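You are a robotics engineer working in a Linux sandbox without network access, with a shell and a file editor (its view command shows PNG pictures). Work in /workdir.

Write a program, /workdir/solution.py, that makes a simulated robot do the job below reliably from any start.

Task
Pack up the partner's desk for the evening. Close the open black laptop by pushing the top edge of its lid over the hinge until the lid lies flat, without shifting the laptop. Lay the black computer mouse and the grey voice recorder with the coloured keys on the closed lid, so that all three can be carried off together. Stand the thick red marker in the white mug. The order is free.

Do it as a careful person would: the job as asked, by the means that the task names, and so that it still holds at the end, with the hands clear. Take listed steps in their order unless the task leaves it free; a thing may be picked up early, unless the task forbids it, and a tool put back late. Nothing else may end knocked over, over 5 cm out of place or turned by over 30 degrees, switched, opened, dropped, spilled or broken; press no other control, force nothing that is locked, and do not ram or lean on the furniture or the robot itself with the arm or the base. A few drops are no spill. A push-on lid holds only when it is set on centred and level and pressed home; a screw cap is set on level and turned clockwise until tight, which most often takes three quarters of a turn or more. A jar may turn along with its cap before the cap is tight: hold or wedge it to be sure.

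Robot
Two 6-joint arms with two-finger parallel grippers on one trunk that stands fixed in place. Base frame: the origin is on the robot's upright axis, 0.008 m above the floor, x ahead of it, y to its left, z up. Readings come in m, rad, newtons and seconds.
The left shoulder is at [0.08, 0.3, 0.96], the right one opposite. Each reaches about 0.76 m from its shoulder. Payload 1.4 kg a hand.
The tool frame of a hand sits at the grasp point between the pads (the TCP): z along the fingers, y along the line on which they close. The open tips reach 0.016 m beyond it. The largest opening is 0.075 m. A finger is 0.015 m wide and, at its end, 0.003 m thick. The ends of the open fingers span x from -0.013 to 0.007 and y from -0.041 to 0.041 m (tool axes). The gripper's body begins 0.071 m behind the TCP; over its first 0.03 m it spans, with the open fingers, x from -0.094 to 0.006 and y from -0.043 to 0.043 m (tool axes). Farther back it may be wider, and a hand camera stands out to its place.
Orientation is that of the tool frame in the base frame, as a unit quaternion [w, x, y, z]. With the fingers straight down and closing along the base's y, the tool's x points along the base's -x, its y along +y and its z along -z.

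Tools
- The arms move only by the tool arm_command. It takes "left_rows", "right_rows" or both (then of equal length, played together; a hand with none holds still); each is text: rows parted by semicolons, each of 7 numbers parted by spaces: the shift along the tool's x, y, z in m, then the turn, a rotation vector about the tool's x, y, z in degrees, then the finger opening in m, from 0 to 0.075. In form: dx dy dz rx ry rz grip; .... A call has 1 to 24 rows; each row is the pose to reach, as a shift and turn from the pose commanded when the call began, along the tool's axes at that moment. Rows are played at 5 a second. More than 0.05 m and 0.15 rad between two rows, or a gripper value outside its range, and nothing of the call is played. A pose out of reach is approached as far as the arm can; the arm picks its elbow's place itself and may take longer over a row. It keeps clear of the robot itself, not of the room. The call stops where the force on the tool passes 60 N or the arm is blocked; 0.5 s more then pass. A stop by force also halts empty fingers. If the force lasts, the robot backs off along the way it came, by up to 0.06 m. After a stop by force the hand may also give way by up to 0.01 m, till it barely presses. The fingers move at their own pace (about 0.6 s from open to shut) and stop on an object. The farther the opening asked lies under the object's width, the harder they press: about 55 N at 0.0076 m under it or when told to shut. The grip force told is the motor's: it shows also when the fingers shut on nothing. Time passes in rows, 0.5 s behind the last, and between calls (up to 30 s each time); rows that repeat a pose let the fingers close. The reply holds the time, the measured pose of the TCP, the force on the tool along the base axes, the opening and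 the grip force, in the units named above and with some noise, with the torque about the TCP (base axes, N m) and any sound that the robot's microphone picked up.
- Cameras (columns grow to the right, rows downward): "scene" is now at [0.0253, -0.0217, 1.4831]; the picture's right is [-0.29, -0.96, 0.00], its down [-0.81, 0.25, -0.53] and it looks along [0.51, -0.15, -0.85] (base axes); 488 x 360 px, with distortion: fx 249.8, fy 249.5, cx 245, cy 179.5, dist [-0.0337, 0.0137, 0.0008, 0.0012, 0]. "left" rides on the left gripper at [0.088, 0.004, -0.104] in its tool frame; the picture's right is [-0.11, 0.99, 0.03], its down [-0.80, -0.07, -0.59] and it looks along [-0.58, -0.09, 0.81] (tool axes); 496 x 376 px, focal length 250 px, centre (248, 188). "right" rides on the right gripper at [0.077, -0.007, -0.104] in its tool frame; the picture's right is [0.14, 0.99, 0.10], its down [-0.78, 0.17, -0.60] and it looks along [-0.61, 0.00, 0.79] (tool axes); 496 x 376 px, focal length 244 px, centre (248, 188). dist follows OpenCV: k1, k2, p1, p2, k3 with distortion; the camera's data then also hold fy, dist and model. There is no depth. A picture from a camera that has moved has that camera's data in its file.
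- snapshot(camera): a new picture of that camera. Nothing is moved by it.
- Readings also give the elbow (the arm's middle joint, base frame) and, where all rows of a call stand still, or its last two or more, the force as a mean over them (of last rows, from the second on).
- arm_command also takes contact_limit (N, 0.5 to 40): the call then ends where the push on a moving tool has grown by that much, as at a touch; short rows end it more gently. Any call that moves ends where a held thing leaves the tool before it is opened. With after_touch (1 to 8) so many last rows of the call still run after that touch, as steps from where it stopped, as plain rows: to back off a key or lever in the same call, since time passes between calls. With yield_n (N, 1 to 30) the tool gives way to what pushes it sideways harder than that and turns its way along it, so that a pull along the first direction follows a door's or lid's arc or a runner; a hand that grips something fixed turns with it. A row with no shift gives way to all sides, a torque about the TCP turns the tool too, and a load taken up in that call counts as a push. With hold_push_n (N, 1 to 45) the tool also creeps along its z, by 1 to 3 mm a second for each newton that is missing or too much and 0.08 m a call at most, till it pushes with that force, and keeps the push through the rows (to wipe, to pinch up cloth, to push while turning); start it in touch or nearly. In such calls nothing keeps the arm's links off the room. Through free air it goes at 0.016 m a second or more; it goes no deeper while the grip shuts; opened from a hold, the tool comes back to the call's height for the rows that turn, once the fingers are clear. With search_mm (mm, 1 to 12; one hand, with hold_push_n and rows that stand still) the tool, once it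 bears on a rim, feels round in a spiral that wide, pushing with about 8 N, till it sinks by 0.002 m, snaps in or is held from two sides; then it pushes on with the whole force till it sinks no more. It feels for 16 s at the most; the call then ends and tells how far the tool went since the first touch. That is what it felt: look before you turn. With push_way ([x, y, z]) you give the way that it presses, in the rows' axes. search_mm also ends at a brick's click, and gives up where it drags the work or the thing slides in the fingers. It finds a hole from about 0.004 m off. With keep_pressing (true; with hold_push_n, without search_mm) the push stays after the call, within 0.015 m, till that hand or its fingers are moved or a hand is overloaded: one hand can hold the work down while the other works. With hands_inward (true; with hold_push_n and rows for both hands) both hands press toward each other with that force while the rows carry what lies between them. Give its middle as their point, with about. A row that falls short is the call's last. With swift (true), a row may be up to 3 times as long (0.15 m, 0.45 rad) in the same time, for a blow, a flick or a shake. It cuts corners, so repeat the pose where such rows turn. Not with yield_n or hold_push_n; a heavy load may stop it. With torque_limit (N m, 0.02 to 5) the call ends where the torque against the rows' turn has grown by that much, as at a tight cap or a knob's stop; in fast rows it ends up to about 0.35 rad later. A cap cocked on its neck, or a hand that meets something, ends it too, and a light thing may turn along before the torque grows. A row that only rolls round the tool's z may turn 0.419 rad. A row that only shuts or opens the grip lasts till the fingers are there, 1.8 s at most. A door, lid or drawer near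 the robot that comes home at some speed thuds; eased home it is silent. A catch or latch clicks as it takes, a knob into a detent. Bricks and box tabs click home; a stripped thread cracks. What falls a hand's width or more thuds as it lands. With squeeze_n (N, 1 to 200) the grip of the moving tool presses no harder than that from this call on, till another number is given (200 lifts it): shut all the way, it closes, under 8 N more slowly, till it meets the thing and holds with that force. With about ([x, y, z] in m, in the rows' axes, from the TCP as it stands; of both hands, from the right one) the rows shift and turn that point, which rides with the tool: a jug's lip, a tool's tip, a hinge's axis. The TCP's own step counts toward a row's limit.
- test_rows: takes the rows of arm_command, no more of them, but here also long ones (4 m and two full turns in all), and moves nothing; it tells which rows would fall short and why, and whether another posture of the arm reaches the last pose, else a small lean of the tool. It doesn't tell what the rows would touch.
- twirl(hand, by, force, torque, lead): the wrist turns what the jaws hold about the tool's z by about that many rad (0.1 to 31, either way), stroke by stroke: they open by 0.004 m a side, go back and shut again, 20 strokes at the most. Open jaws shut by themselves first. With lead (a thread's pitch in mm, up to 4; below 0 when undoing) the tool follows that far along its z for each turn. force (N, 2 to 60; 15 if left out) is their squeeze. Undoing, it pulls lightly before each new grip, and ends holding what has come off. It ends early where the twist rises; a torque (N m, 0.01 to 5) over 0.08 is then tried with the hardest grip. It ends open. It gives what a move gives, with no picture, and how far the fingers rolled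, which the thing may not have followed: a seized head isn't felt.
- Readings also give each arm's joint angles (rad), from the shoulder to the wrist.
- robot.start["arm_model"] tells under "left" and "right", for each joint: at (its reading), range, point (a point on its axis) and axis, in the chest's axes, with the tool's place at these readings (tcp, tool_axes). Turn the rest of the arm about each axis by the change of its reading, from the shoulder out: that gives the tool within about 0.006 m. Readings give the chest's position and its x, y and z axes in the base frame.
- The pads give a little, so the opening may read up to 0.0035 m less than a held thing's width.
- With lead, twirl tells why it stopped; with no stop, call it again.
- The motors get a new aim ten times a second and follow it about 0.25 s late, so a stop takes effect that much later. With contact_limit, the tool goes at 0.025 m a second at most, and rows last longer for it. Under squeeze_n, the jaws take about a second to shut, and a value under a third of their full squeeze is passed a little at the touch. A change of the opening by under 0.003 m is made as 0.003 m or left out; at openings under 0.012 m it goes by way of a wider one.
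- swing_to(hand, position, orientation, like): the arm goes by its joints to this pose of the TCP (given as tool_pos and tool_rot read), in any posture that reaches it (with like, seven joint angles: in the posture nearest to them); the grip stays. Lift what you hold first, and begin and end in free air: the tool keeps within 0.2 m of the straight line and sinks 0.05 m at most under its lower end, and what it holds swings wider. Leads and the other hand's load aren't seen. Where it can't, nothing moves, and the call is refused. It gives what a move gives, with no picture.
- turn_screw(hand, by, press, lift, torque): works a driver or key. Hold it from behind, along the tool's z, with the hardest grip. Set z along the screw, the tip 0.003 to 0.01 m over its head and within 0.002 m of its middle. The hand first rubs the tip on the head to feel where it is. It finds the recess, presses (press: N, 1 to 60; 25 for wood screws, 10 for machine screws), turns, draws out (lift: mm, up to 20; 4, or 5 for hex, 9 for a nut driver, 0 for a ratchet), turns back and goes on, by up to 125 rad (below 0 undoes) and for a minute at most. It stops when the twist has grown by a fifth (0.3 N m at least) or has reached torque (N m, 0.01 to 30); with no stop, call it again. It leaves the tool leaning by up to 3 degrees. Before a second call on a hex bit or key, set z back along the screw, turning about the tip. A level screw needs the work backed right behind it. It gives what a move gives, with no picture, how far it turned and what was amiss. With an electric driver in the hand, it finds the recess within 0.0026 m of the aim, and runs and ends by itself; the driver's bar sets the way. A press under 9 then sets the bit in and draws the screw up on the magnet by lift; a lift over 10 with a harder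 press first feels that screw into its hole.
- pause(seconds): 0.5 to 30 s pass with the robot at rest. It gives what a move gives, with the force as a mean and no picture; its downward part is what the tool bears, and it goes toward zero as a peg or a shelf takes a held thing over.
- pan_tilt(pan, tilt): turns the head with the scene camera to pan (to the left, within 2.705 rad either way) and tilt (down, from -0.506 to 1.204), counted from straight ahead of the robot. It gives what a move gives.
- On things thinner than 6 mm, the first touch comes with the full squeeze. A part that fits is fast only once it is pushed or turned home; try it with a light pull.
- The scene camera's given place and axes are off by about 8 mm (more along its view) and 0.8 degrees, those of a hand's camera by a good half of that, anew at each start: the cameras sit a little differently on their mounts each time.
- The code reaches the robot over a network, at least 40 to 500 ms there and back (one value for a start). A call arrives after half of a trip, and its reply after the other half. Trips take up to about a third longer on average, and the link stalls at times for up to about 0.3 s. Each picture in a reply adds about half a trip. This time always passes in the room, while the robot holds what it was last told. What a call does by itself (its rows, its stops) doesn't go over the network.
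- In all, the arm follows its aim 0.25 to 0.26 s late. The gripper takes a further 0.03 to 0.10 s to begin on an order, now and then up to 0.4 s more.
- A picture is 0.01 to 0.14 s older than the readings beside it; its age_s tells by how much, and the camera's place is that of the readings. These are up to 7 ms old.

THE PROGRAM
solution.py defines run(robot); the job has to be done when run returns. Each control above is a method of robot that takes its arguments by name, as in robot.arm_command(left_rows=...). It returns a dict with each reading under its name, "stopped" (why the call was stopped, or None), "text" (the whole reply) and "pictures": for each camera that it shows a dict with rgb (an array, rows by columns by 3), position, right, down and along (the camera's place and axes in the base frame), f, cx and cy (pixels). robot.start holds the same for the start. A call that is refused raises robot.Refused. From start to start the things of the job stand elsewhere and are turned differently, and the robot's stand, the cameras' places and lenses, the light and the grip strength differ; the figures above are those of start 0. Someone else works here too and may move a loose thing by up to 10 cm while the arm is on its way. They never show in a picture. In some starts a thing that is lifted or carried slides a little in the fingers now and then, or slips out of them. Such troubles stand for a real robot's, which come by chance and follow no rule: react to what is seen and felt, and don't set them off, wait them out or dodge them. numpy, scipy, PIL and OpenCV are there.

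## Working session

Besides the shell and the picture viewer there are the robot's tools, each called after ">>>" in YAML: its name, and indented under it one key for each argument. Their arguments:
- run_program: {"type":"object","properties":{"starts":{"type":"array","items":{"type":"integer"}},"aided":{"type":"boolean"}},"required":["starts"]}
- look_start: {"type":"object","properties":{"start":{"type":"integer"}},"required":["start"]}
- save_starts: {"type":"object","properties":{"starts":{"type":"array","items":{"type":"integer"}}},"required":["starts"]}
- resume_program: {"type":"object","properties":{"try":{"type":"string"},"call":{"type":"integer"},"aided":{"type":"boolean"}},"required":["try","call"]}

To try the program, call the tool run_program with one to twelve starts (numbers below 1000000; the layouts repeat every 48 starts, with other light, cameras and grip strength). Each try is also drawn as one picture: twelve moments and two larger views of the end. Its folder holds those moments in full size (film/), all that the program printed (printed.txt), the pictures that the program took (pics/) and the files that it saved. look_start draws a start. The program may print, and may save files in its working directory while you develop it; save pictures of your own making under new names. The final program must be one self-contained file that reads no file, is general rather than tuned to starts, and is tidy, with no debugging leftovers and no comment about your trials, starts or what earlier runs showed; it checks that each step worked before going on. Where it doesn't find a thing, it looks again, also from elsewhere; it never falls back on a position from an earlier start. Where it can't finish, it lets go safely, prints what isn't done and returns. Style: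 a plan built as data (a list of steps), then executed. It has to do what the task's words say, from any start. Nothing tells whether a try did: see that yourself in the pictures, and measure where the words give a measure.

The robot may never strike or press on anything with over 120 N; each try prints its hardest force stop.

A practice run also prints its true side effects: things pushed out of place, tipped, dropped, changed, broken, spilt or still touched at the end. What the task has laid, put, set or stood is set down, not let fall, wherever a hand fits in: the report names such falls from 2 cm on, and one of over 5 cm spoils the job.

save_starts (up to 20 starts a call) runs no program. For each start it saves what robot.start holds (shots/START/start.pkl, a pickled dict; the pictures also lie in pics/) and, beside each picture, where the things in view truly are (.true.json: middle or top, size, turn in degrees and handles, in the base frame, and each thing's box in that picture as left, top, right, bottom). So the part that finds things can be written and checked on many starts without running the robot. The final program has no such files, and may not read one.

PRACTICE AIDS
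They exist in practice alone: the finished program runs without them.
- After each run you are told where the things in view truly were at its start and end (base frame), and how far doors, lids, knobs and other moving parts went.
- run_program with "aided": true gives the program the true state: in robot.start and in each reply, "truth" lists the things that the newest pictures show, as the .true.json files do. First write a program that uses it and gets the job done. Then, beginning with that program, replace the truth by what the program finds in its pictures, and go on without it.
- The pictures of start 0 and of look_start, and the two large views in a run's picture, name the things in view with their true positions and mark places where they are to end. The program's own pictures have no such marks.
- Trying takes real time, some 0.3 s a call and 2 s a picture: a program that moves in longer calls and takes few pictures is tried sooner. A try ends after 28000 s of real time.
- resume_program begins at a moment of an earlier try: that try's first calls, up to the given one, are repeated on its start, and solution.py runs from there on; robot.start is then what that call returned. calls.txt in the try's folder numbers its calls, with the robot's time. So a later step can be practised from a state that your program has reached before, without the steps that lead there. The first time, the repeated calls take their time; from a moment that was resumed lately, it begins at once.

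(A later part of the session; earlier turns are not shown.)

```bash
cd /workdir/dev && wc -l parts/*.py *.py && cat parts/10_geometry.py parts/20_arm.py
```

```text
   147 parts/10_geometry.py
   191 parts/20_arm.py
   100 parts/30_world.py
   408 parts/50_planning.py
   216 parts/60_steps.py
    18 blocked.py
    11 build.py
    46 common.py
    39 exp1.py
    18 exp2.py
    29 exp_fric.py
    23 eyes_truth.py
    27 feas.py
     7 feas_lid.py
     9 force.py
     9 holdlog.py
   102 kin.py
     9 lidlog.py
     2 only_lid.py
    18 shape.py
  1098 sol.py
    22 stiff.py
    36 tail.py
    14 truth.py
  2599 total
"""Packs up the desk: shuts the laptop, lays the mouse and the recorder on it, stands the marker in the mug."""

import itertools
from dataclasses import dataclass, field, replace

import cv2
import numpy as np
from scipy import ndimage
from scipy.interpolate import interp1d
from scipy.spatial.transform import Rotation

UP = np.array([0.0, 0.0, 1.0])
DEG = np.pi / 180


class Setback(Exception):
    """A step did not go as meant; it may be tried again after a new look."""


# ---------------------------------------------------------------- geometry


def unit(v):
    v = np.asarray(v, float)
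    return v / np.maximum(np.linalg.norm(v, axis=-1, keepdims=True), 1e-12)


def dot(a, b):
    return np.sum(a * b, axis=-1)


def wrap(angle, period=2 * np.pi):
    return (angle + period / 2) % period - period / 2


def heading(angle):
    angle = np.asarray(angle, float)
    return np.stack([np.cos(angle), np.sin(angle), np.zeros_like(angle)], axis=-1)


def turn(vector):
    return Rotation.from_rotvec(vector).as_matrix()


def turn_vector(matrix):
    return Rotation.from_matrix(matrix).as_rotvec()


def frame(yaw):
    """Upright axes whose x points along the heading."""
    x = heading(yaw)
    return np.stack([x, np.cross(UP, x), np.broadcast_to(UP, x.shape)], axis=-1)


def carry(points, pos, rot):
    """Points given in the frames (pos, rot), in the base frame."""
    return points @ np.swapaxes(rot, -1, -2) + pos[..., None, :]


def grid(*axes):
    return np.array(list(itertools.product(*axes)), float)


def shortfall(value, least, ample):
    """A cost: nothing above ample, rising to one at least, and prohibitive below that."""
    return np.where(value < least, np.inf, np.clip((ample - value) / (ample - least), 0, 1) ** 2)


class Kinematics:
    """Closed-form model of one arm: a yaw joint, three pitch joints, a sideways joint and a roll."""

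    MOVING = [0, 1, 3, 4, 5, 6]

    def __init__(self, model, chest):
        point = np.array(model["point"])[self.MOVING] + chest
        axis = np.array(model["axis"])[self.MOVING]
        tcp, rot = np.array(model["tcp"]) + chest, np.array(model["tool_axes"]).T
        wrist = point[5] + axis[5] * dot(point[4] - point[5], axis[5])
        self.base = np.array([point[0, 0], point[0, 1], point[1, 2]])
        self.offset = np.linalg.norm(point[1] - self.base)
        self.links = [np.linalg.norm(b - a) for a, b in zip(point[1:4], [point[2], point[3], wrist])]
        self.wrist_in_tool = rot.T @ (wrist - tcp)
        angles = self.solve(tcp, rot)[0]
        across = heading(angles[0] + np.pi / 2)
        own_axes = [UP, across, across, across, unit(np.cross(across, rot[:, 2])), rot[:, 2]]
        self.sign = np.sign(dot(axis, np.array(own_axes)))
        self.zero = np.array(model["at"])[self.MOVING] - self.sign * angles
        ends = (np.array(model["range"])[self.MOVING] - self.zero[:, None]) * self.sign[:, None]
        self.low, self.high = ends.min(axis=1), ends.max(axis=1)

    def solve(self, pos, rot):
        """Angles for tool poses, and the length that the arm has to spare."""
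        upper, fore, neck = self.links
        wrist = pos + rot @ self.wrist_in_tool - self.base
        yaw = np.arctan2(wrist[..., 1], wrist[..., 0])
        out, across = heading(yaw), heading(yaw + np.pi / 2)
        z = rot[..., 2]
        side = -np.arcsin(np.clip(dot(z, across), -1, 1))
        pitch = np.arctan2(-z[..., 2], dot(z, out))
        side_axis = unit(np.cross(across, z))
        roll = np.arctan2(-dot(side_axis, rot[..., 1]), dot(side_axis, rot[..., 0]))
        r = np.hypot(wrist[..., 0], wrist[..., 1]) - self.offset - neck * np.cos(pitch)
        h = wrist[..., 2] + neck * np.sin(pitch)
        span = np.hypot(r, h)
        elbow = np.arccos(np.clip((span ** 2 - upper ** 2 - fore ** 2) / (2 * upper * fore), -1, 1))
        shoulder = -np.arctan2(h, r) - np.arctan2(fore * np.sin(elbow), upper + fore * np.cos(elbow))
        angles = np.stack([yaw, shoulder, elbow, wrap(pitch - shoulder - elbow), side, roll], axis=-1)
        return angles, upper + fore - span

    def chain(self, angles):
        """Shoulder, elbow, last pitch joint and wrist point."""
        out = heading(angles[..., 0])
        points = [self.base + self.offset * out]
        pitches = np.cumsum(angles[..., 1:4], axis=-1)
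        for k, length in enumerate(self.links):
            pitch = pitches[..., k, None]
            points.append(points[-1] + length * (np.cos(pitch) * out - np.sin(pitch) * UP))
        return np.stack(points, axis=-2)

    def pose(self, angles):
        chain = self.chain(angles)
        neck = unit(chain[..., 3, :] - chain[..., 2, :])
        across = heading(angles[..., 0] + np.pi / 2)
        side, roll = angles[..., 4, None], angles[..., 5, None]
        z = np.cos(side) * neck - np.sin(side) * across
        side_axis = np.cross(across, neck)
        x = np.cos(roll) * side_axis + np.sin(roll) * np.cross(z, side_axis)
        rot = np.stack([x, np.cross(z, x), z], axis=-1)
        return chain[..., 3, :] - rot @ self.wrist_in_tool, rot

    def levers(self, angles):
        """How the tool moves with each joint (m per rad), and the joints' axes."""
        chain, (pos, rot) = self.chain(angles), self.pose(angles)
        across = heading(angles[..., 0] + np.pi / 2)
        side_axis = np.cross(across, unit(chain[..., 3, :] - chain[..., 2, :]))
        axes = np.stack([UP + 0 * across, across, across, across, side_axis, rot[..., 2]], axis=-2)
        points = chain[..., [0, 0, 1, 2, 3, 3], :]
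        points[..., 0, :] = self.base
        return np.cross(axes, pos[..., None, :] - points), axes

    def from_readings(self, readings):
        return (np.array(readings)[self.MOVING] - self.zero) * self.sign

    def to_readings(self, angles):
        readings = np.zeros(7)
        readings[self.MOVING] = self.zero + self.sign * angles
        return readings


# ---------------------------------------------------------------- the arms

OPEN = 0.075
TIP = np.array([0.0, 0.0, 0.016])
FINGERS_DOWN = np.diag([-1.0, 1.0, -1.0])
FINGER_FRONT = 0.006
# Sections of a finger from its tip to its root: z, the x of its back, its thickness.
FINGER = np.array([[0.016, -0.006, 0.003], [0.0, -0.015, 0.007], [-0.02, -0.032, 0.012],
                   [-0.038, -0.058, 0.02], [-0.052, -0.094, 0.024], [-0.071, -0.094, 0.024]])
# The part of each joint's friction that is taken up in advance when the joint reverses (rad).
SLACK = np.array([0.003, 0.008, 0.008, 0.004, 0.004, 0.004])
# The torque with which each joint pulls toward its aim (N m per rad).
STIFFNESS = np.array([80.0, 80.0, 80.0, 10.0, 10.0, 10.0])
# How far the tool may lag behind its aim before the arm counts as blocked (m, rad).
MOST_LAG, MOST_SWING = 0.205, 0.545


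def finger_points(opening, sections=FINGER):
    return np.vstack([grid(np.linspace(back, FINGER_FRONT, 2 + int(-back / 0.035)),
                           [-opening / 2 - thickness, opening / 2 + thickness], [z])
                      for z, back, thickness in sections])


class Arm:
    """One arm: its readings, the pose it was last told to take, its shape and its moves."""

    def __init__(self, robot, side):
        self.robot, self.side, self.reply, self.other = robot, side, robot.start, None
        self.kin = Kinematics(robot.start["arm_model"][side], np.array(robot.start["chest position"]))
        self.aim = self.angles
        self.way = np.zeros(6)
        self.grip = OPEN
        self.lens = self.rot.T @ (robot.start["pictures"][side]["position"] - self.pos)
        self.rest = np.array([0.7 * np.sign(self.kin.base[1]), -1.9, 1.85, 1.35, 0.0, 0.0])

    @property
    def pos(self):
        return np.array(self.reply[self.side + "_tool_pos"])

    @property
    def rot(self):
        return Rotation.from_quat(np.roll(self.reply[self.side + "_tool_rot"], -1)).as_matrix()

    @property
    def width(self):
        return self.reply[self.side + "_width"]

    @property
    def angles(self):
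        return self.kin.solve(self.pos, self.rot)[0]

    @property
    def push(self):
        """The force with which the tool pushes, told by how far the joints lag behind their aim."""
        levers = self.kin.levers(self.angles)[0] / (STIFFNESS * SLACK)[:, None]
        return np.linalg.lstsq(levers, (self.aim - self.angles) / SLACK, rcond=None)[0]

    @property
    def stiffness(self):
        """The force for each metre that the tool is kept from its aim."""
        levers = self.kin.levers(self.angles)[0]
        return np.linalg.inv(levers.T / STIFFNESS @ levers + 0.001 * np.eye(3))

    def spheres(self, angles, opening):
        """Middles and radii of spheres that cover the fingers, hand, camera, wrist and forearm."""
        pos, rot = self.kin.pose(angles)
        _, elbow, knuckle, wrist = np.moveaxis(self.kin.chain(angles), -2, 0)
        motor = np.array([self.kin.wrist_in_tool[0], 0.0, -0.12])
        camera = self.lens + [0.005, 0.0, -0.008]
        crest = wrist - 0.04 * np.cross(heading(angles[..., 0] + np.pi / 2), unit(wrist - knuckle))
        forearm = [elbow + share * (knuckle - elbow) for share in (0.25, 0.5, 0.75, 1.0)]
        parts = [(carry(finger_points(opening), pos, rot), 0.0),
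                 (carry(grid([-0.09, -0.044, 0.002], [-0.04, 0.0, 0.04], [-0.075, -0.1]), pos, rot), 0.004),
                 (carry(np.linspace(motor, camera, 6)[2:5], pos, rot), 0.005),
                 (carry(camera[None], pos, rot), 0.016),
                 (carry(motor[None], pos, rot), 0.032),
                 (np.stack([wrist, crest] + forearm, axis=-2), 0.04)]
        return (np.concatenate([points for points, _ in parts], axis=-2),
                np.concatenate([np.full(points.shape[-2], radius) for points, radius in parts]))

    def most_force(self, angles, ways):
        """The greatest force that the joints can give along each way (last but one axis)."""
        levers, axes = self.kin.levers(angles)
        lags = ways @ np.swapaxes(levers, -1, -2) / STIFFNESS
        shift, swing = np.linalg.norm([lags @ levers, lags @ axes], axis=-1)
        return 1 / np.maximum(np.maximum(shift / MOST_LAG, swing / MOST_SWING), 1 / 36)

    def strain(self, pos, rot):
        """Angles for tool poses, and a cost that grows toward the ends of the reach and of the joints."""
        angles, spare = self.kin.solve(pos, rot)
        room = np.minimum(angles - self.kin.low, self.kin.high - angles)
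        room[..., 4] -= 0.2
        return angles, 2 * shortfall(spare, 0.002, 0.025) + 2 * shortfall(room.min(axis=-1), 0.05, 0.25)

    def within_reach(self, pos, rot):
        """Angles for tool poses, each drawn in toward the shoulder as far as it needs."""
        for _ in range(3):
            angles, spare = self.kin.solve(pos, rot)
            pos = pos - heading(angles[..., 0]) * np.maximum(0.001 - spare, 0)[..., None]
        return np.clip(self.kin.solve(pos, rot)[0], self.kin.low + 0.02, self.kin.high - 0.02)

    def rows(self, postures):
        start, axes = self.kin.pose(self.aim)
        pos, rot = self.kin.pose(postures)
        table = np.column_stack([(pos - start) @ axes, turn_vector(axes.T @ rot) / DEG, np.full(len(pos), self.grip)])
        return "; ".join(" ".join(f"{value:.5f}" for value in row) for row in table)

    def follow(self, postures, pace=0.04, **options):
        """Moves through the postures, by at most pace metres a row."""
        path = [self.aim]
        for posture in postures:
            pos, rot = self.kin.pose(np.linspace(path[-1], posture, 9))
            shift = 8 * np.linalg.norm(np.diff(pos, axis=0), axis=1).max()
            swing = 8 * np.linalg.norm(turn_vector(np.swapaxes(rot[:-1], 1, 2) @ rot[1:]), axis=1).max()
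            count = 1 + int(max(shift / pace, swing / 0.11, np.abs(posture - path[-1]).max() / 0.18))
            path.extend(np.linspace(path[-1], posture, count + 1)[1:])
        for step in np.diff(path, axis=0):
            self.way = np.clip(self.way + step / SLACK, -1, 1)
        for part in np.array_split(path[1:], 1 + (len(path) - 2) // 24):
            self.reply = self.other.reply = self.robot.arm_command(**{self.side + "_rows": self.rows(part)}, **options)
            self.aim = part[-1]
            if self.reply["stopped"]:
                self.aim, self.other.aim = self.angles, self.other.angles
                raise Setback(self.reply["stopped"])
            if "out of reach" in self.reply["text"]:
                self.anchor()
                if np.linalg.norm(self.kin.pose(part[-1])[0] - self.pos) > 0.04:
                    raise Setback(f"the {self.side} arm did not get to where it was sent")

    def glide(self, shift, pace=0.02):
        """Moves in a straight line."""
        pos, rot = self.kin.pose(self.aim)
        shares = np.linspace(0, 1, 2 + int(np.linalg.norm(shift) / pace))[1:]
        self.follow([self.within_reach(pos + share * shift, rot) for share in shares])

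    def settle(self, pos, rot, tolerance=0.002, rounds=4):
        """Brings the measured pose to a pose nearby, against sag and friction."""
        goal = self.within_reach(pos, rot)
        pos, rot = self.kin.pose(goal)
        for _ in range(rounds):
            if np.linalg.norm(pos - self.pos) < tolerance and np.linalg.norm(turn_vector(rot.T @ self.rot)) < 0.02:
                return
            miss = goal - self.angles
            step = np.where(np.abs(miss) > 0.0015, miss + SLACK * (np.sign(miss) - self.way), 0.0)
            self.follow([self.within_reach(*self.kin.pose(self.aim + step))], pace=0.015)

    def bear(self, posture, force, extra=0 * UP, pace=0.02):
        """Aims so that the tool pushes at the posture; what the arm cannot give is taken off the extra first."""
        forces = np.vstack([np.linspace(force + extra, force, 10), np.linspace(force, 0 * UP, 50)])
        pos, rot = self.kin.pose(posture + forces @ self.kin.levers(posture)[0].T / STIFFNESS)
        shift, swing = np.linalg.norm([pos - self.pos, turn_vector(self.rot.T @ rot)], axis=-1)
        for aim in self.within_reach(pos, rot)[(shift < MOST_LAG) & (swing < MOST_SWING)][::6]:
            if self.may_aim(aim):
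                self.follow([aim], pace)
                return

    def may_aim(self, posture):
        return "fall short" not in self.robot.test_rows(**{self.side + "_rows": self.rows(posture[None])})["text"]

    def relax(self):
        self.follow([self.within_reach(self.pos, self.rot)])

    def set_grip(self, opening, **options):
        self.grip = opening
        self.follow([self.aim] * 3, **options)

    def anchor(self):
        """Gives the robot a known aim again, from which later rows count."""
        angles = self.within_reach(self.pos, self.rot)
        pos, rot = self.kin.pose(angles)
        try:
            self.reply = self.robot.swing_to(hand=self.side, position=pos.tolist(),
                                             orientation=np.roll(Rotation.from_matrix(rot).as_quat(), 1).tolist(),
                                             like=self.kin.to_readings(angles).tolist())
        except self.robot.Refused:
            pass
        self.aim = angles

    def sink(self, depth):
        """Goes down step by step until the tool stops following; tells whether it did."""
        step, stalled = 0.005, 0
        self.glide(-2 * step * UP)
        for _ in range(int(depth / step) + 2):
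            height = self.pos[2]
            self.glide(-step * UP)
            stalled = stalled + 1 if height - self.pos[2] < 0.3 * step else 0
            if stalled == 2:
                return True
        return False
```

```bash
cd /workdir/dev && cat parts/30_world.py parts/50_planning.py
```

```text
# ---------------------------------------------------------------- the things

# Length, width and height of each kind of thing.
SIZES = {"mouse": (0.112, 0.063, 0.038), "recorder": (0.14, 0.056, 0.022),
         "marker": (0.138, 0.016, 0.016), "mug": (0.078, 0.078, 0.095)}


@dataclass
class Solid:
    """A box, widened sideways by a radius."""

    middle: np.ndarray
    rot: np.ndarray
    half: np.ndarray
    radius: float = 0.0

    def distance(self, points):
        x, y, z = np.moveaxis(np.abs((points - self.middle) @ self.rot) - self.half, -1, 0)
        side = np.hypot(np.maximum(x, 0), np.maximum(y, 0)) + np.minimum(np.maximum(x, y), 0) - self.radius
        return np.hypot(np.maximum(side, 0), np.maximum(z, 0)) + np.minimum(np.maximum(side, z), 0)


TRUNK = Solid(np.array([0.0, 0.0, 0.69]), np.eye(3), np.array([0.165, 0.42, 0.2]))


def clearance(points, radii, solids):
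    least = np.ones(points.shape[:-2])
    for solid in solids:
        least = np.minimum(least, (solid.distance(points) - radii).min(axis=-1))
    return least


@dataclass
class Thing:
    """A loose thing: the middle of its underside and the heading of its length (of a mug, its handle)."""

    name: str
    foot: np.ndarray
    yaw: float
    size: np.ndarray

    def solids(self):
        middle, rot = self.foot + UP * self.size[2] / 2, frame(self.yaw)
        if self.name == "mug":
            return [Solid(middle, rot, self.size * UP / 2, self.size[0] / 2),
                    Solid(middle + rot @ [0.055, 0.0, 0.005], rot, np.array([0.015, 0.0, 0.035]), 0.008)]
        radius = self.size[1] * (0.4 if self.name == "mouse" else 0.1)
        return [Solid(middle, rot, self.size / 2 - [radius, radius, 0.0], radius)]

    def underside(self):
        """Points round the underside, in the thing's own axes."""
        return grid(np.linspace(-0.5, 0.5, 5), [-0.5, 0.5], [0.0]) * self.size


@dataclass
class Laptop:
    """The middle of the laptop's underside, the heading from its hinge to its front, and its lid's angle."""

    foot: np.ndarray
    yaw: float
    angle: float

    DEPTH, WIDTH, BASE, LID, HINGE = 0.245, 0.36, 0.015, 0.008, (-0.12, 0.0, 0.02)
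    LENGTH = DEPTH / 2 - HINGE[0]
    SHUT_HEIGHT = HINGE[2] + LID / 2

    @property
    def hinge(self):
        return self.foot + frame(self.yaw) @ self.HINGE

    def lid_axes(self, angle):
        """Columns: from the hinge to the top edge, along the hinge, and out of the lid's back."""
        return frame(self.yaw) @ turn([0.0, -angle, 0.0])

    def solids(self):
        axes = self.lid_axes(self.angle)
        base, lid = np.array([[self.DEPTH, self.WIDTH, self.BASE], [self.LENGTH, self.WIDTH, self.LID]]) / 2
        return [Solid(self.foot + base * UP, frame(self.yaw), base), Solid(self.hinge + lid[0] * axes[:, 0], axes, lid)]

    def margin(self, points):
        """How far points lie inside the laptop's outline, seen from above."""
        local = np.abs((points - self.foot) @ frame(self.yaw))
        return np.minimum(self.DEPTH / 2 - local[..., 0], self.WIDTH / 2 - local[..., 1])


@dataclass
class World:
    """What is known of the desk: its height, the things on it and the middles of its bare patches."""

    desk: float
    laptop: Laptop = None
    things: dict = field(default_factory=dict)
    bare: np.ndarray = None

    def solids(self, *without):
        known = {"laptop": self.laptop, **self.things}
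        return [TRUNK] + [solid for name, thing in known.items() if thing and name not in without
                          for solid in thing.solids()]


# ---------------------------------------------------------------- planning

OPENINGS = {"mouse": OPEN, "recorder": OPEN, "marker": 0.05}
TIP_GAP = 0.003
RELAY_COST = 2.5


@dataclass
class Grasp:
    """The tool's pose in the axes of a thing, which is counted as heading along yaw."""

    arm: Arm
    yaw: float
    pos: np.ndarray
    rot: np.ndarray

    def tool(self, foot, axes):
        return foot + axes @ self.pos, axes @ self.rot

    def load(self, thing):
        """Points of the held thing in the tool's axes."""
        return (thing.underside() - self.pos) @ self.rot


def hover_height(thing):
    return thing.size[2] + 0.02


def holds(thing, tilts, leans, shifts):
    """Ways to take a thing across its width: tool positions and axes in the thing's frame, and their costs."""
    tilt, lean, shift = grid(np.radians(tilts), np.radians(leans), shifts).T
    rot = Rotation.from_euler("YX", np.column_stack([-tilt, lean])).as_matrix() @ FINGERS_DOWN
    tips = carry(finger_points(thing.size[1], FINGER[:2]), np.zeros((len(rot), 3)), rot)
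    pos = rot[..., 2] * (TIP_GAP - tips[..., 2].min(axis=1) - thing.size[2] / 2)[:, None] / rot[:, 2:, 2]
    pos += np.outer(shift, [1.0, 0.0, 0.0]) + thing.size * UP / 2
    return pos, rot, (tilt / 0.9) ** 2 + (lean / 0.14) ** 2


def pose_cost(arm, pos, rot, opening, solids, floor, lift):
    """The cost of tool poses that are come down to from lift above; infinite where that cannot be done."""
    angles, cost = arm.strain(pos, rot)
    cost = np.maximum(cost, arm.strain(pos + lift * UP, rot)[1])
    able = np.isfinite(cost)
    points, radii = arm.spheres(angles[able], opening)
    above = (points[..., 2] - radii)[:, len(finger_points(opening, FINGER[:2])):].min(axis=1) - floor
    cost[able] += 4 * shortfall(clearance(points, radii, solids), 0.002, 0.025) + 2 * shortfall(above, 0.006, 0.02)
    return cost


def hold_costs(arm, thing, ways, feet, yaws, solids):
    """The cost of each way to hold the thing (last axis) where it lies at each of the feet and yaws."""
    pos, rot, _ = ways
    axes = frame(yaws)
    return pose_cost(arm, carry(pos, feet, axes), axes[:, None] @ rot, OPENINGS[thing.name], solids,
                     feet[:, 2].max(initial=0.0), hover_height(thing))


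def pick_costs(world, arm, thing, ways):
    """The cost of each way to take the thing where it lies, from either end."""
    yaws = thing.yaw + np.array([0.0, np.pi])
    beneath = ["laptop"] if thing.foot[2] > world.desk + 0.01 else []
    solids = world.solids(thing.name, *beneath)
    return hold_costs(arm, thing, ways, np.array([thing.foot] * 2), yaws, solids) + ways[2]


def berths(world, thing, spots, turns, on_lid):
    """Feet and yaws at which the thing would lie free, with their costs; the second half is the first, reversed."""
    index, yaws = grid(range(len(spots)), world.laptop.yaw + np.arange(turns) * np.pi / turns).T
    feet = spots[index.astype(int)]
    outline = carry(thing.underside(), feet, frame(yaws))
    solids = world.solids(thing.name, *(["laptop"] if on_lid else []))
    cost = 2 * shortfall(clearance(outline + 0.01 * UP, 0.0, solids), 0.015, 0.045)
    if on_lid:
        cost += 4 * shortfall(world.laptop.margin(outline).min(axis=1), 0.012, 0.05)
    free = np.isfinite(cost)
    return np.tile(feet[free], (2, 1)), np.concatenate([yaws[free], yaws[free] + np.pi]), np.tile(cost[free], 2)


def lid_spots(world):
    local = grid(np.linspace(-0.075, 0.075, 7), np.linspace(-0.125, 0.125, 11), [Laptop.SHUT_HEIGHT])
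    return carry(local, world.laptop.foot, frame(world.laptop.yaw))


def lid_costs(world, arms, thing, ways):
    """Berths on the lid, and the cost of laying the thing there: by arm, berth and way to hold it."""
    feet, yaws, cost = berths(world, thing, lid_spots(world), 12, True)
    solids = world.solids(thing.name, "laptop")
    return feet, yaws, np.array([hold_costs(arm, thing, ways, feet, yaws, solids) + cost[:, None] for arm in arms])


def crowding(world, arms, thing, feet, yaws, follower):
    """For each berth of the thing, the cost of the best berth that it leaves to the thing that follows."""
    ways = holds(follower, [0, 20, 40], [0], [0.0])
    other_feet, other_yaws, costs = lid_costs(world, arms, follower, ways)
    costs = (costs + ways[2]).min(axis=(0, 2)).reshape(2, -1).min(axis=0)
    span = replace(follower, size=follower.size + [0.0, 0.02, 0.0]).underside()
    outlines = carry(span, other_feet, frame(other_yaws))[:len(costs)] + 0.01 * UP
    gaps = [clearance(outlines, 0.0, replace(thing, foot=foot, yaw=yaw).solids()) for foot, yaw in zip(feet, yaws)]
    return np.minimum((costs + 2 * shortfall(np.array(gaps), 0.02, 0.045)).min(axis=1), 10.0)


def plan_transfer(world, arms, thing, follower):
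    """The next move of a thing toward the lid: a grasp and the foot and yaw to lay it at, or None.

    Where no single grasp serves at both ends, the thing is first laid down on a bare patch of the desk.
    """
    ways = holds(thing, np.arange(-30, 50, 7.5), [-12, -6, 0, 6, 12], [0.0])
    picks = np.array([pick_costs(world, arm, thing, ways) for arm in arms])
    useful = picks.min(axis=(0, 1)) < picks.min() + 2 * RELAY_COST
    if not useful.any():
        return None
    ways, picks = tuple(part[useful] for part in ways), picks[..., useful]
    feet, yaws, costs = lid_costs(world, arms, thing, ways)
    if follower and len(feet):
        costs += crowding(world, arms, thing, feet, yaws, follower)[:, None]
    if (costs + picks.min(axis=1)[:, None]).min(initial=np.inf) > picks.min() + RELAY_COST:
        later = holds(thing, [0, 20, 40], [0], [0.0])
        lid_feet, lid_yaws, ends = lid_costs(world, arms, thing, later)
        if follower and len(lid_feet):
            ends += crowding(world, arms, thing, lid_feet, lid_yaws, follower)[:, None]
        ends = ends.min(axis=1, initial=np.inf) + later[2]
        stops, stop_yaws, stop_cost = berths(world, thing, world.bare, 6, False)
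        solids = world.solids(thing.name)
        onward = np.array([hold_costs(arm, thing, later, stops, stop_yaws, solids) for arm in arms]) + ends[:, None]
        stop_cost += np.tile(onward.min(axis=(0, 2)).reshape(2, -1).min(axis=0), 2)
        stop_cost += RELAY_COST + np.linalg.norm(stops - thing.foot, axis=1)
        best = np.argsort(stop_cost)[:200]
        stops, stop_yaws, stop_cost = stops[best], stop_yaws[best], stop_cost[best]
        relays = np.array([hold_costs(arm, thing, ways, stops, stop_yaws, solids) for arm in arms])
        feet, yaws = np.concatenate([feet, stops]), np.concatenate([yaws, stop_yaws])
        costs = np.concatenate([costs, relays + stop_cost[:, None]], axis=1)
    costs = costs + picks.min(axis=1)[:, None]
    if not np.isfinite(costs).any():
        return None
    hand, berth, way = np.unravel_index(costs.argmin(), costs.shape)
    end = picks[hand, :, way].argmin()
    DEBUG('transfer cost', costs.min(), 'pick', picks[hand, end, way], 'best pick', picks.min())
    return Grasp(arms[hand], thing.yaw + end * np.pi, ways[0][way], ways[1][way]), feet[berth], yaws[berth]


def standing_poses(mug, marker):
    """Frames of a marker that stands in the mug with its front end up, and their costs."""
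    yaw, lean = grid(np.radians(np.arange(0, 360, 10)), np.radians([0, 8, 16])).T
    axes = frame(yaw) @ Rotation.from_euler("Y", lean[:, None] - np.pi / 2).as_matrix()
    middle = mug.foot + UP * (0.008 + 0.045 * np.cos(lean))[:, None] + axes[..., 0] * (marker.size[0] / 2 - 0.045)
    return middle - axes[..., 2] * marker.size[2] / 2, axes, ((lean - 0.14) / 0.25) ** 2


def standing_costs(world, arm, marker, pos, rot):
    """The cost of each standing pose (first axis) with each way to hold the marker."""
    feet, axes, cost = standing_poses(world.things["mug"], marker)
    return cost[:, None] + pose_cost(arm, carry(pos, feet, axes), axes[:, None] @ rot, 0.035,
                                     world.solids("marker"), world.desk, world.things["mug"].size[2] + 0.02)


def plan_marker_grasp(world, arms, marker):
    """A grasp near one end of the lying marker with which it can then be stood in the mug, or None."""
    pos, rot, cost = holds(marker, np.arange(-30, 50, 7.5), [-12, -6, 0, 6, 12], [-0.042, 0.042])
    ends = frame(np.pi * (pos[:, 0] < 0))
    ways = (ends @ pos[..., None])[..., 0], ends @ rot, cost
    picks = np.array([pick_costs(world, arm, marker, ways) for arm in arms])
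    costs = picks + np.array([standing_costs(world, arm, marker, *ways[:2]).min(axis=0) for arm in arms])[:, None]
    if not np.isfinite(costs).any():
        return None
    hand, end, way = np.unravel_index(costs.argmin(), costs.shape)
    DEBUG('marker cost', costs.min(), 'pick', picks[hand, end, way])
    return Grasp(arms[hand], marker.yaw + end * np.pi, ways[0][way], ways[1][way])


def route(world, arm, goal, load=None, ignore=()):
    """Postures that take the hand, with the points of its load, to the goal as low as the things allow."""
    solids = world.solids(*ignore)
    (start, end), (start_rot, end_rot) = arm.kin.pose(np.array([arm.aim, goal]))
    best, best_excess = None, -0.02
    for rise in (0.0, 0.015, 0.03, 0.05, 0.08, 0.11, 0.15, 0.19, 0.24, 0.3, 0.36):
        level = min(start[2], end[2]) + rise
        up, down = (arm.within_reach(np.linspace(pos, pos + UP * max(level - pos[2], 0), 2 + int(max(level - pos[2], 0) / 0.03)), rot)
                    for pos, rot in ((start, start_rot), (end, end_rot)))
        pos, rot = arm.kin.pose(np.linspace(up[-1], down[-1], 3 + int(np.abs(up[-1] - down[-1]).max() / 0.07)))
        pos[:, 2] = np.linspace(pos[0, 2], pos[-1, 2], len(pos))
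        path = np.vstack([up[:-1], arm.within_reach(pos, rot), down[-2::-1]])
        pos, rot = arm.kin.pose(path)
        points, radii = arm.spheres(path, arm.width)
        gap = np.minimum(clearance(points, radii, solids), (points[..., 2] - radii).min(axis=1) - world.desk)
        if load is not None:
            points = carry(load, pos, rot)
            gap = np.minimum(gap, np.minimum(clearance(points, 0.0, solids), points[..., 2].min(axis=1) - world.desk) + 0.012)
        way = np.r_[0.0, np.cumsum(np.linalg.norm(np.diff(pos, axis=0), axis=1))]
        wanted = np.minimum(0.035, np.minimum(gap[0] + 0.15 * way, gap[-1] + 0.15 * (way[-1] - way)) - 0.008)
        excess = (gap - wanted).min()
        if excess >= 0:
            return path
        if excess > best_excess + 0.002 and gap.min() >= min(0.005, gap[0], gap[-1]) - 0.002:
            best, best_excess = path, excess
    if best is None:
        raise Setback(f"no clear way for the {arm.side} arm")
    return best


def way_out(world, arm):
    """The level shift of the hand after which it can rise most freely."""
    pos, rot = arm.kin.pose(arm.aim)
    far, way = grid([0.0, 0.03, 0.06, 0.1, 0.15], np.radians(np.arange(0, 360, 15))).T
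    shifts = far[:, None] * heading(way)
    level = pos + np.linspace(shifts / 4, shifts, 4)
    path = np.concatenate([level, np.linspace(level[-1], level[-1] + 0.18 * UP, 7)])
    gaps = np.minimum(clearance(*arm.spheres(arm.within_reach(path, rot), arm.width), world.solids()), 0.04)
    able = (far == 0) | (arm.kin.solve(level[-1], rot)[1] > 0)
    return shifts[np.where(able, gaps.min(axis=0) + gaps[4:].min(axis=0) - 0.1 * far, -1.0).argmax()]


def aimed(arm, target, pitch, side, roll):
    """Tool axes for the given wrist angles, with the arm turned so that the fingertips meet the target."""
    angles = np.stack(np.broadcast_arrays(0.0, 0.0, 0.0, pitch, side, roll), axis=-1)
    rot = arm.kin.pose(angles)[1]
    offset = target - arm.kin.base
    aside = (rot @ (TIP - arm.kin.wrist_in_tool))[..., 1] / np.hypot(offset[..., 0], offset[..., 1])
    return frame(np.arctan2(offset[..., 1], offset[..., 0]) - np.arcsin(np.clip(aside, -1, 1))) @ rot


def padded(free, rot, caution):
    """Whether shut fingers touch a surface with their pads, which grip, or with their smooth shells."""
    return (np.abs(dot(free, rot[..., 1])) < 0.35 - 0.1 * caution) & (dot(free, rot[..., 0]) < 0.1)


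def cramp(arm, postures, forces):
    """A cost for pushes whose aim, which lies beyond the touch, comes so near the trunk that it is cut short."""
    aims = postures + (arm.kin.levers(postures)[0] @ forces[..., None])[..., 0] / STIFFNESS
    return 4 * shortfall(clearance(*arm.spheres(aims, 0.0), [TRUNK]), -0.1, 0.03)


def lid_contact(laptop, angle, edge, rot):
    """Where the shut fingers bear on the lid at a point of its top edge.

    Fingers that reach over the edge bear on it with their side, the others with their tips just inside it.
    Gives the tool's position, the direction in which it comes free, and the angle between the fingers and the lid.
    """
    overlap = 0.038
    radial, along, back = laptop.lid_axes(angle).T
    edge = edge + back * laptop.LID / 2
    free = unit(np.cross(along, rot[..., 2]))
    tips = carry(finger_points(0.0, FINGER[:1]), -rot @ TIP, rot)
    flank = carry(finger_points(0.0, np.array([[TIP[2] - overlap, -0.034, 0.013]])), -rot @ TIP, rot)
    bearing = np.take_along_axis(flank, dot(flank, free[..., None, :]).argmin(axis=-1)[..., None, None], axis=-2)
    taper = dot(tips - bearing, free[..., None, :]).min(axis=-1) / overlap
    over = dot(tips - bearing, back).min(axis=-1) > 0
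    slant = over * np.maximum(np.arctan2(dot(free, radial), dot(free, back)) + taper, 0)
    bearing = bearing[..., 0, :] - along * dot(bearing, along)
    with_side = edge - bearing - 0.02 * np.sin(slant)[..., None] ** 2 * free
    with_tip = edge - overlap * radial - back * dot(tips, back).min(axis=-1)[..., None]
    return np.where(over[..., None], with_side, with_tip) - rot @ TIP, np.where(over[..., None], free, back), slant


@dataclass
class BaseHold:
    """An arm's posture with its fingertips on the palm rest, and the lid's angle at which it must leave."""

    cost: float
    arm: Arm
    posture: np.ndarray
    until: float
    force: float
    lever: float
    grip: float


@dataclass
class LidPush:
    """An arm's postures above the lid's top edge, behind it and along its arc, with the push's lean to the hinge."""

    cost: float
    arm: Arm
    above: np.ndarray
    behind: np.ndarray
    arc: np.ndarray
    path: np.ndarray
    leans: np.ndarray
    hold: BaseHold


def hinge_capacity(laptop, angle, leans, most, held=0.0, lever=0.0, grip=0.0):
    """The stiffest hinge (N at the edge) that pushes of at most so much turn before the laptop slides or tips."""
    weight, friction = 11.0, 0.33
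    ahead, down = np.sin(angle - leans), np.cos(angle - leans)
    height, behind = laptop.HINGE[2] + laptop.LENGTH * np.sin(angle), laptop.LENGTH * (1 - np.cos(angle))
    sliding = (np.abs(ahead) - friction * down) / (friction * (weight + held) + grip * held)
    tipping = (ahead * height - down * behind) / (weight * 0.15 + held * lever)
    return np.maximum(np.cos(leans), 0) / (np.maximum(sliding, 0) ** 4 + np.maximum(tipping, 0) ** 4 + most ** -4.0) ** 0.25


def plan_base_hold(world, arm, place, caution):
    """How an arm holds the laptop down between its keys and its front, leaning away from the lid; or None."""
    laptop = world.laptop
    forward, pitch, side, roll = grid([0.055, 0.075], np.radians(np.arange(15, 91, 3)), np.linspace(-0.8, 0.8, 9),
                                      np.linspace(-1.6, 1.6, 9)).T
    spots = carry(np.outer(forward, [1, 0, 0]) + [0.0, place, laptop.BASE], laptop.foot, frame(laptop.yaw))
    rot = aimed(arm, spots, pitch, side, roll)
    costs = pose_cost(arm, spots - rot @ TIP, rot, 0.0, world.solids("laptop"), world.desk + laptop.BASE, 0.03)
    costs += 0.1 * side ** 2 + 0.03 * roll ** 2 + 15 * forward + 5 * abs(place)
    spots, rot, forward, costs = (part[np.isfinite(costs)] for part in (spots, rot, forward, costs))
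    if not len(costs):
        return None
    pos = spots - rot @ TIP
    postures = arm.within_reach(np.array([pos, pos + 0.015 * UP]), rot)
    grip = np.where(padded(UP, rot, caution), 0.6, 0.1)
    ways = -UP - np.outer(grip, heading(laptop.yaw))
    force = 0.92 * arm.most_force(postures[0], ways[:, None])[:, 0]
    costs += cramp(arm, postures[0], 20 * ways)
    points, radii = arm.spheres(postures, 0.0)
    costs += (15 / force) ** 2
    overhead = Solid(laptop.foot + frame(laptop.yaw) @ [0.03, place, 0.35], np.eye(3), 0.15 * UP)
    costs += shortfall(clearance(points[0], radii, [overhead]), -0.05, 0.16) * 3
    until, free = np.full(len(pos), np.inf), np.ones(len(pos), bool)
    for angle in np.arange(laptop.angle - 12 * DEG, 36 * DEG, -4 * DEG):
        free &= clearance(points, radii, replace(laptop, angle=angle).solids()[1:]).min(axis=0) > 0.022
        until[free] = angle
    capacity = np.minimum(hinge_capacity(laptop, laptop.angle, 50 * DEG, 40.0, force, laptop.DEPTH / 2 - forward, grip),
                          hinge_capacity(laptop, np.minimum(until, 2.0), 24 * DEG, 40.0))
    costs += 2 * until + 3 * (24 / (capacity + 6)) ** 3 - grip
    best = costs.argmin()
    if np.isfinite(costs[best]):
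        return BaseHold(costs[best], arm, postures[0, best], until[best], force[best],
                        laptop.DEPTH / 2 - forward[best], grip[best])
    return None


def cheapest_path(states, costs):
    """Of the states at each stage, those that make the cheapest smooth path, and its cost."""
    total, trail = costs[0], []
    for before, after, cost in zip(states, states[1:], costs[1:]):
        steps = total[:, None] + 4 * ((before[:, None] - after) ** 2).sum(axis=-1)
        trail.append(steps.argmin(axis=0))
        total = steps.min(axis=0) + cost
    picks = [total.argmin()]
    for choices in trail[::-1]:
        picks.insert(0, choices[picks[0]])
    return picks, total.min() / len(costs)


def plan_lid_push(world, arm, place, hold, caution):
    """The best way to push the lid shut at a place along its top edge, or None."""
    laptop, stages = world.laptop, []
    wrists = grid(np.radians(np.arange(99, 2, -3.0)), np.linspace(-0.8, 0.8, 9), np.linspace(-1.6, 1.6, 9))
    fingers = len(finger_points(0.0, FINGER[:4]))
    end = hold.until if hold else 0.0
    arc = np.linspace(laptop.angle, end, 2 + int((laptop.angle - end) / (7 * DEG)))
    for angle in arc:
        radial, along, back = laptop.lid_axes(angle).T
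        edge = laptop.hinge + laptop.LENGTH * radial + place * along
        rot = aimed(arm, edge, *wrists.T)
        pos, free, slant = lid_contact(laptop, angle, edge, rot)
        postures, cost = arm.strain(pos, rot)
        if not stages:
            cost = np.maximum(cost, arm.strain(pos + 0.035 * free, rot)[1])
        cost += 10 * shortfall(np.linalg.norm(np.cross(along, rot[..., 2]), axis=-1), 0.6, 0.9)
        able = np.isfinite(cost)
        if not able.any():
            return None
        postures, rot, free, slant = postures[able], rot[able], free[able], slant[able]
        cost = 0.2 * cost[able] + wrists[able] ** 2 @ [0.0, 0.05, 0.02]
        points, radii = arm.spheres(postures, 0.0)
        gap = np.minimum(clearance(points, radii, world.solids("laptop")),
                         clearance(points[:, fingers:], radii[fingers:], replace(laptop, angle=angle).solids()) + 0.02)
        held = (hold.force, hold.lever, hold.grip) if hold else ()
        if hold:
            others, other_radii = hold.arm.spheres(hold.posture, 0.0)
            apart = np.linalg.norm(points[:, radii > 0.01, None] - others[other_radii > 0.01], axis=-1)
            gap = np.minimum(gap, apart.min(axis=(1, 2)) - 0.14)
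        grip = np.where(padded(free, rot, caution), np.where(slant > 0, 38 - 9 * caution, 25), 8) * DEG
        leans = slant[:, None] + np.outer(grip, np.linspace(-1, 1, 7))
        ways = -np.cos(leans)[..., None] * back - np.sin(leans)[..., None] * radial
        capacity = hinge_capacity(laptop, angle, leans, arm.most_force(postures, ways), *held)
        cost += 3 * shortfall(gap, -0.02, 0.04) + (24 / (capacity.max(axis=1) + 6)) ** 3
        chosen = np.arange(len(leans)), capacity.argmax(axis=1)
        cost += cramp(arm, postures, 20 * ways[chosen]) + 0.15 * (grip < 10 * DEG)
        leans = np.maximum(leans[chosen], 4 * DEG)
        best = np.argsort(cost)[:400]
        stages.append([part[best] for part in (wrists[able], cost, postures, free, leans, capacity.max(axis=1))])
    states, costs, *parts = zip(*stages)
    picks, cost = cheapest_path(states, costs)
    if not np.isfinite(cost):
        return None
    path, frees, leans, caps = (np.array([stage[pick] for stage, pick in zip(part, picks)]) for part in parts)
    pos, rot = arm.kin.pose(path[0])
    behind = pos + 0.035 * frees[0]
    top = laptop.hinge[2] + laptop.LENGTH * np.sin(laptop.angle)
    above = behind + UP * max(top + 0.04 - (behind + rot @ TIP)[2], 0.01)
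    fine = np.linspace(laptop.angle, end, 8 * len(arc) - 7)
    path, leans = (interp1d(arc, part, axis=0)(fine) for part in (path, leans))
    push = LidPush(cost, arm, *arm.within_reach(np.array([above, behind]), rot), fine, path, leans, hold)
    push.caps = caps
    return push


def plan_shutting(world, arms, caution=0):
    """The push that shuts the lid; where the other hand gets there, it holds the base in line with the push."""
    pushes = []
    for arm, other in (arms, arms[::-1]):
        for place in (-0.135, -0.08, 0.08, 0.135):
            hold = plan_base_hold(world, other, place, caution)
            pushes.append(hold and plan_lid_push(world, arm, place, hold, caution))
    pushes = list(filter(None, pushes)) or list(filter(None, (plan_lid_push(world, arm, place, None, caution)
                                                              for arm in arms for place in (-0.1, 0.0, 0.1))))
    if not pushes:
        raise Setback("the lid's top edge is out of reach")
    return min(pushes, key=lambda push: push.cost + (0.1 * push.hold.cost if push.hold else 0.0))
```

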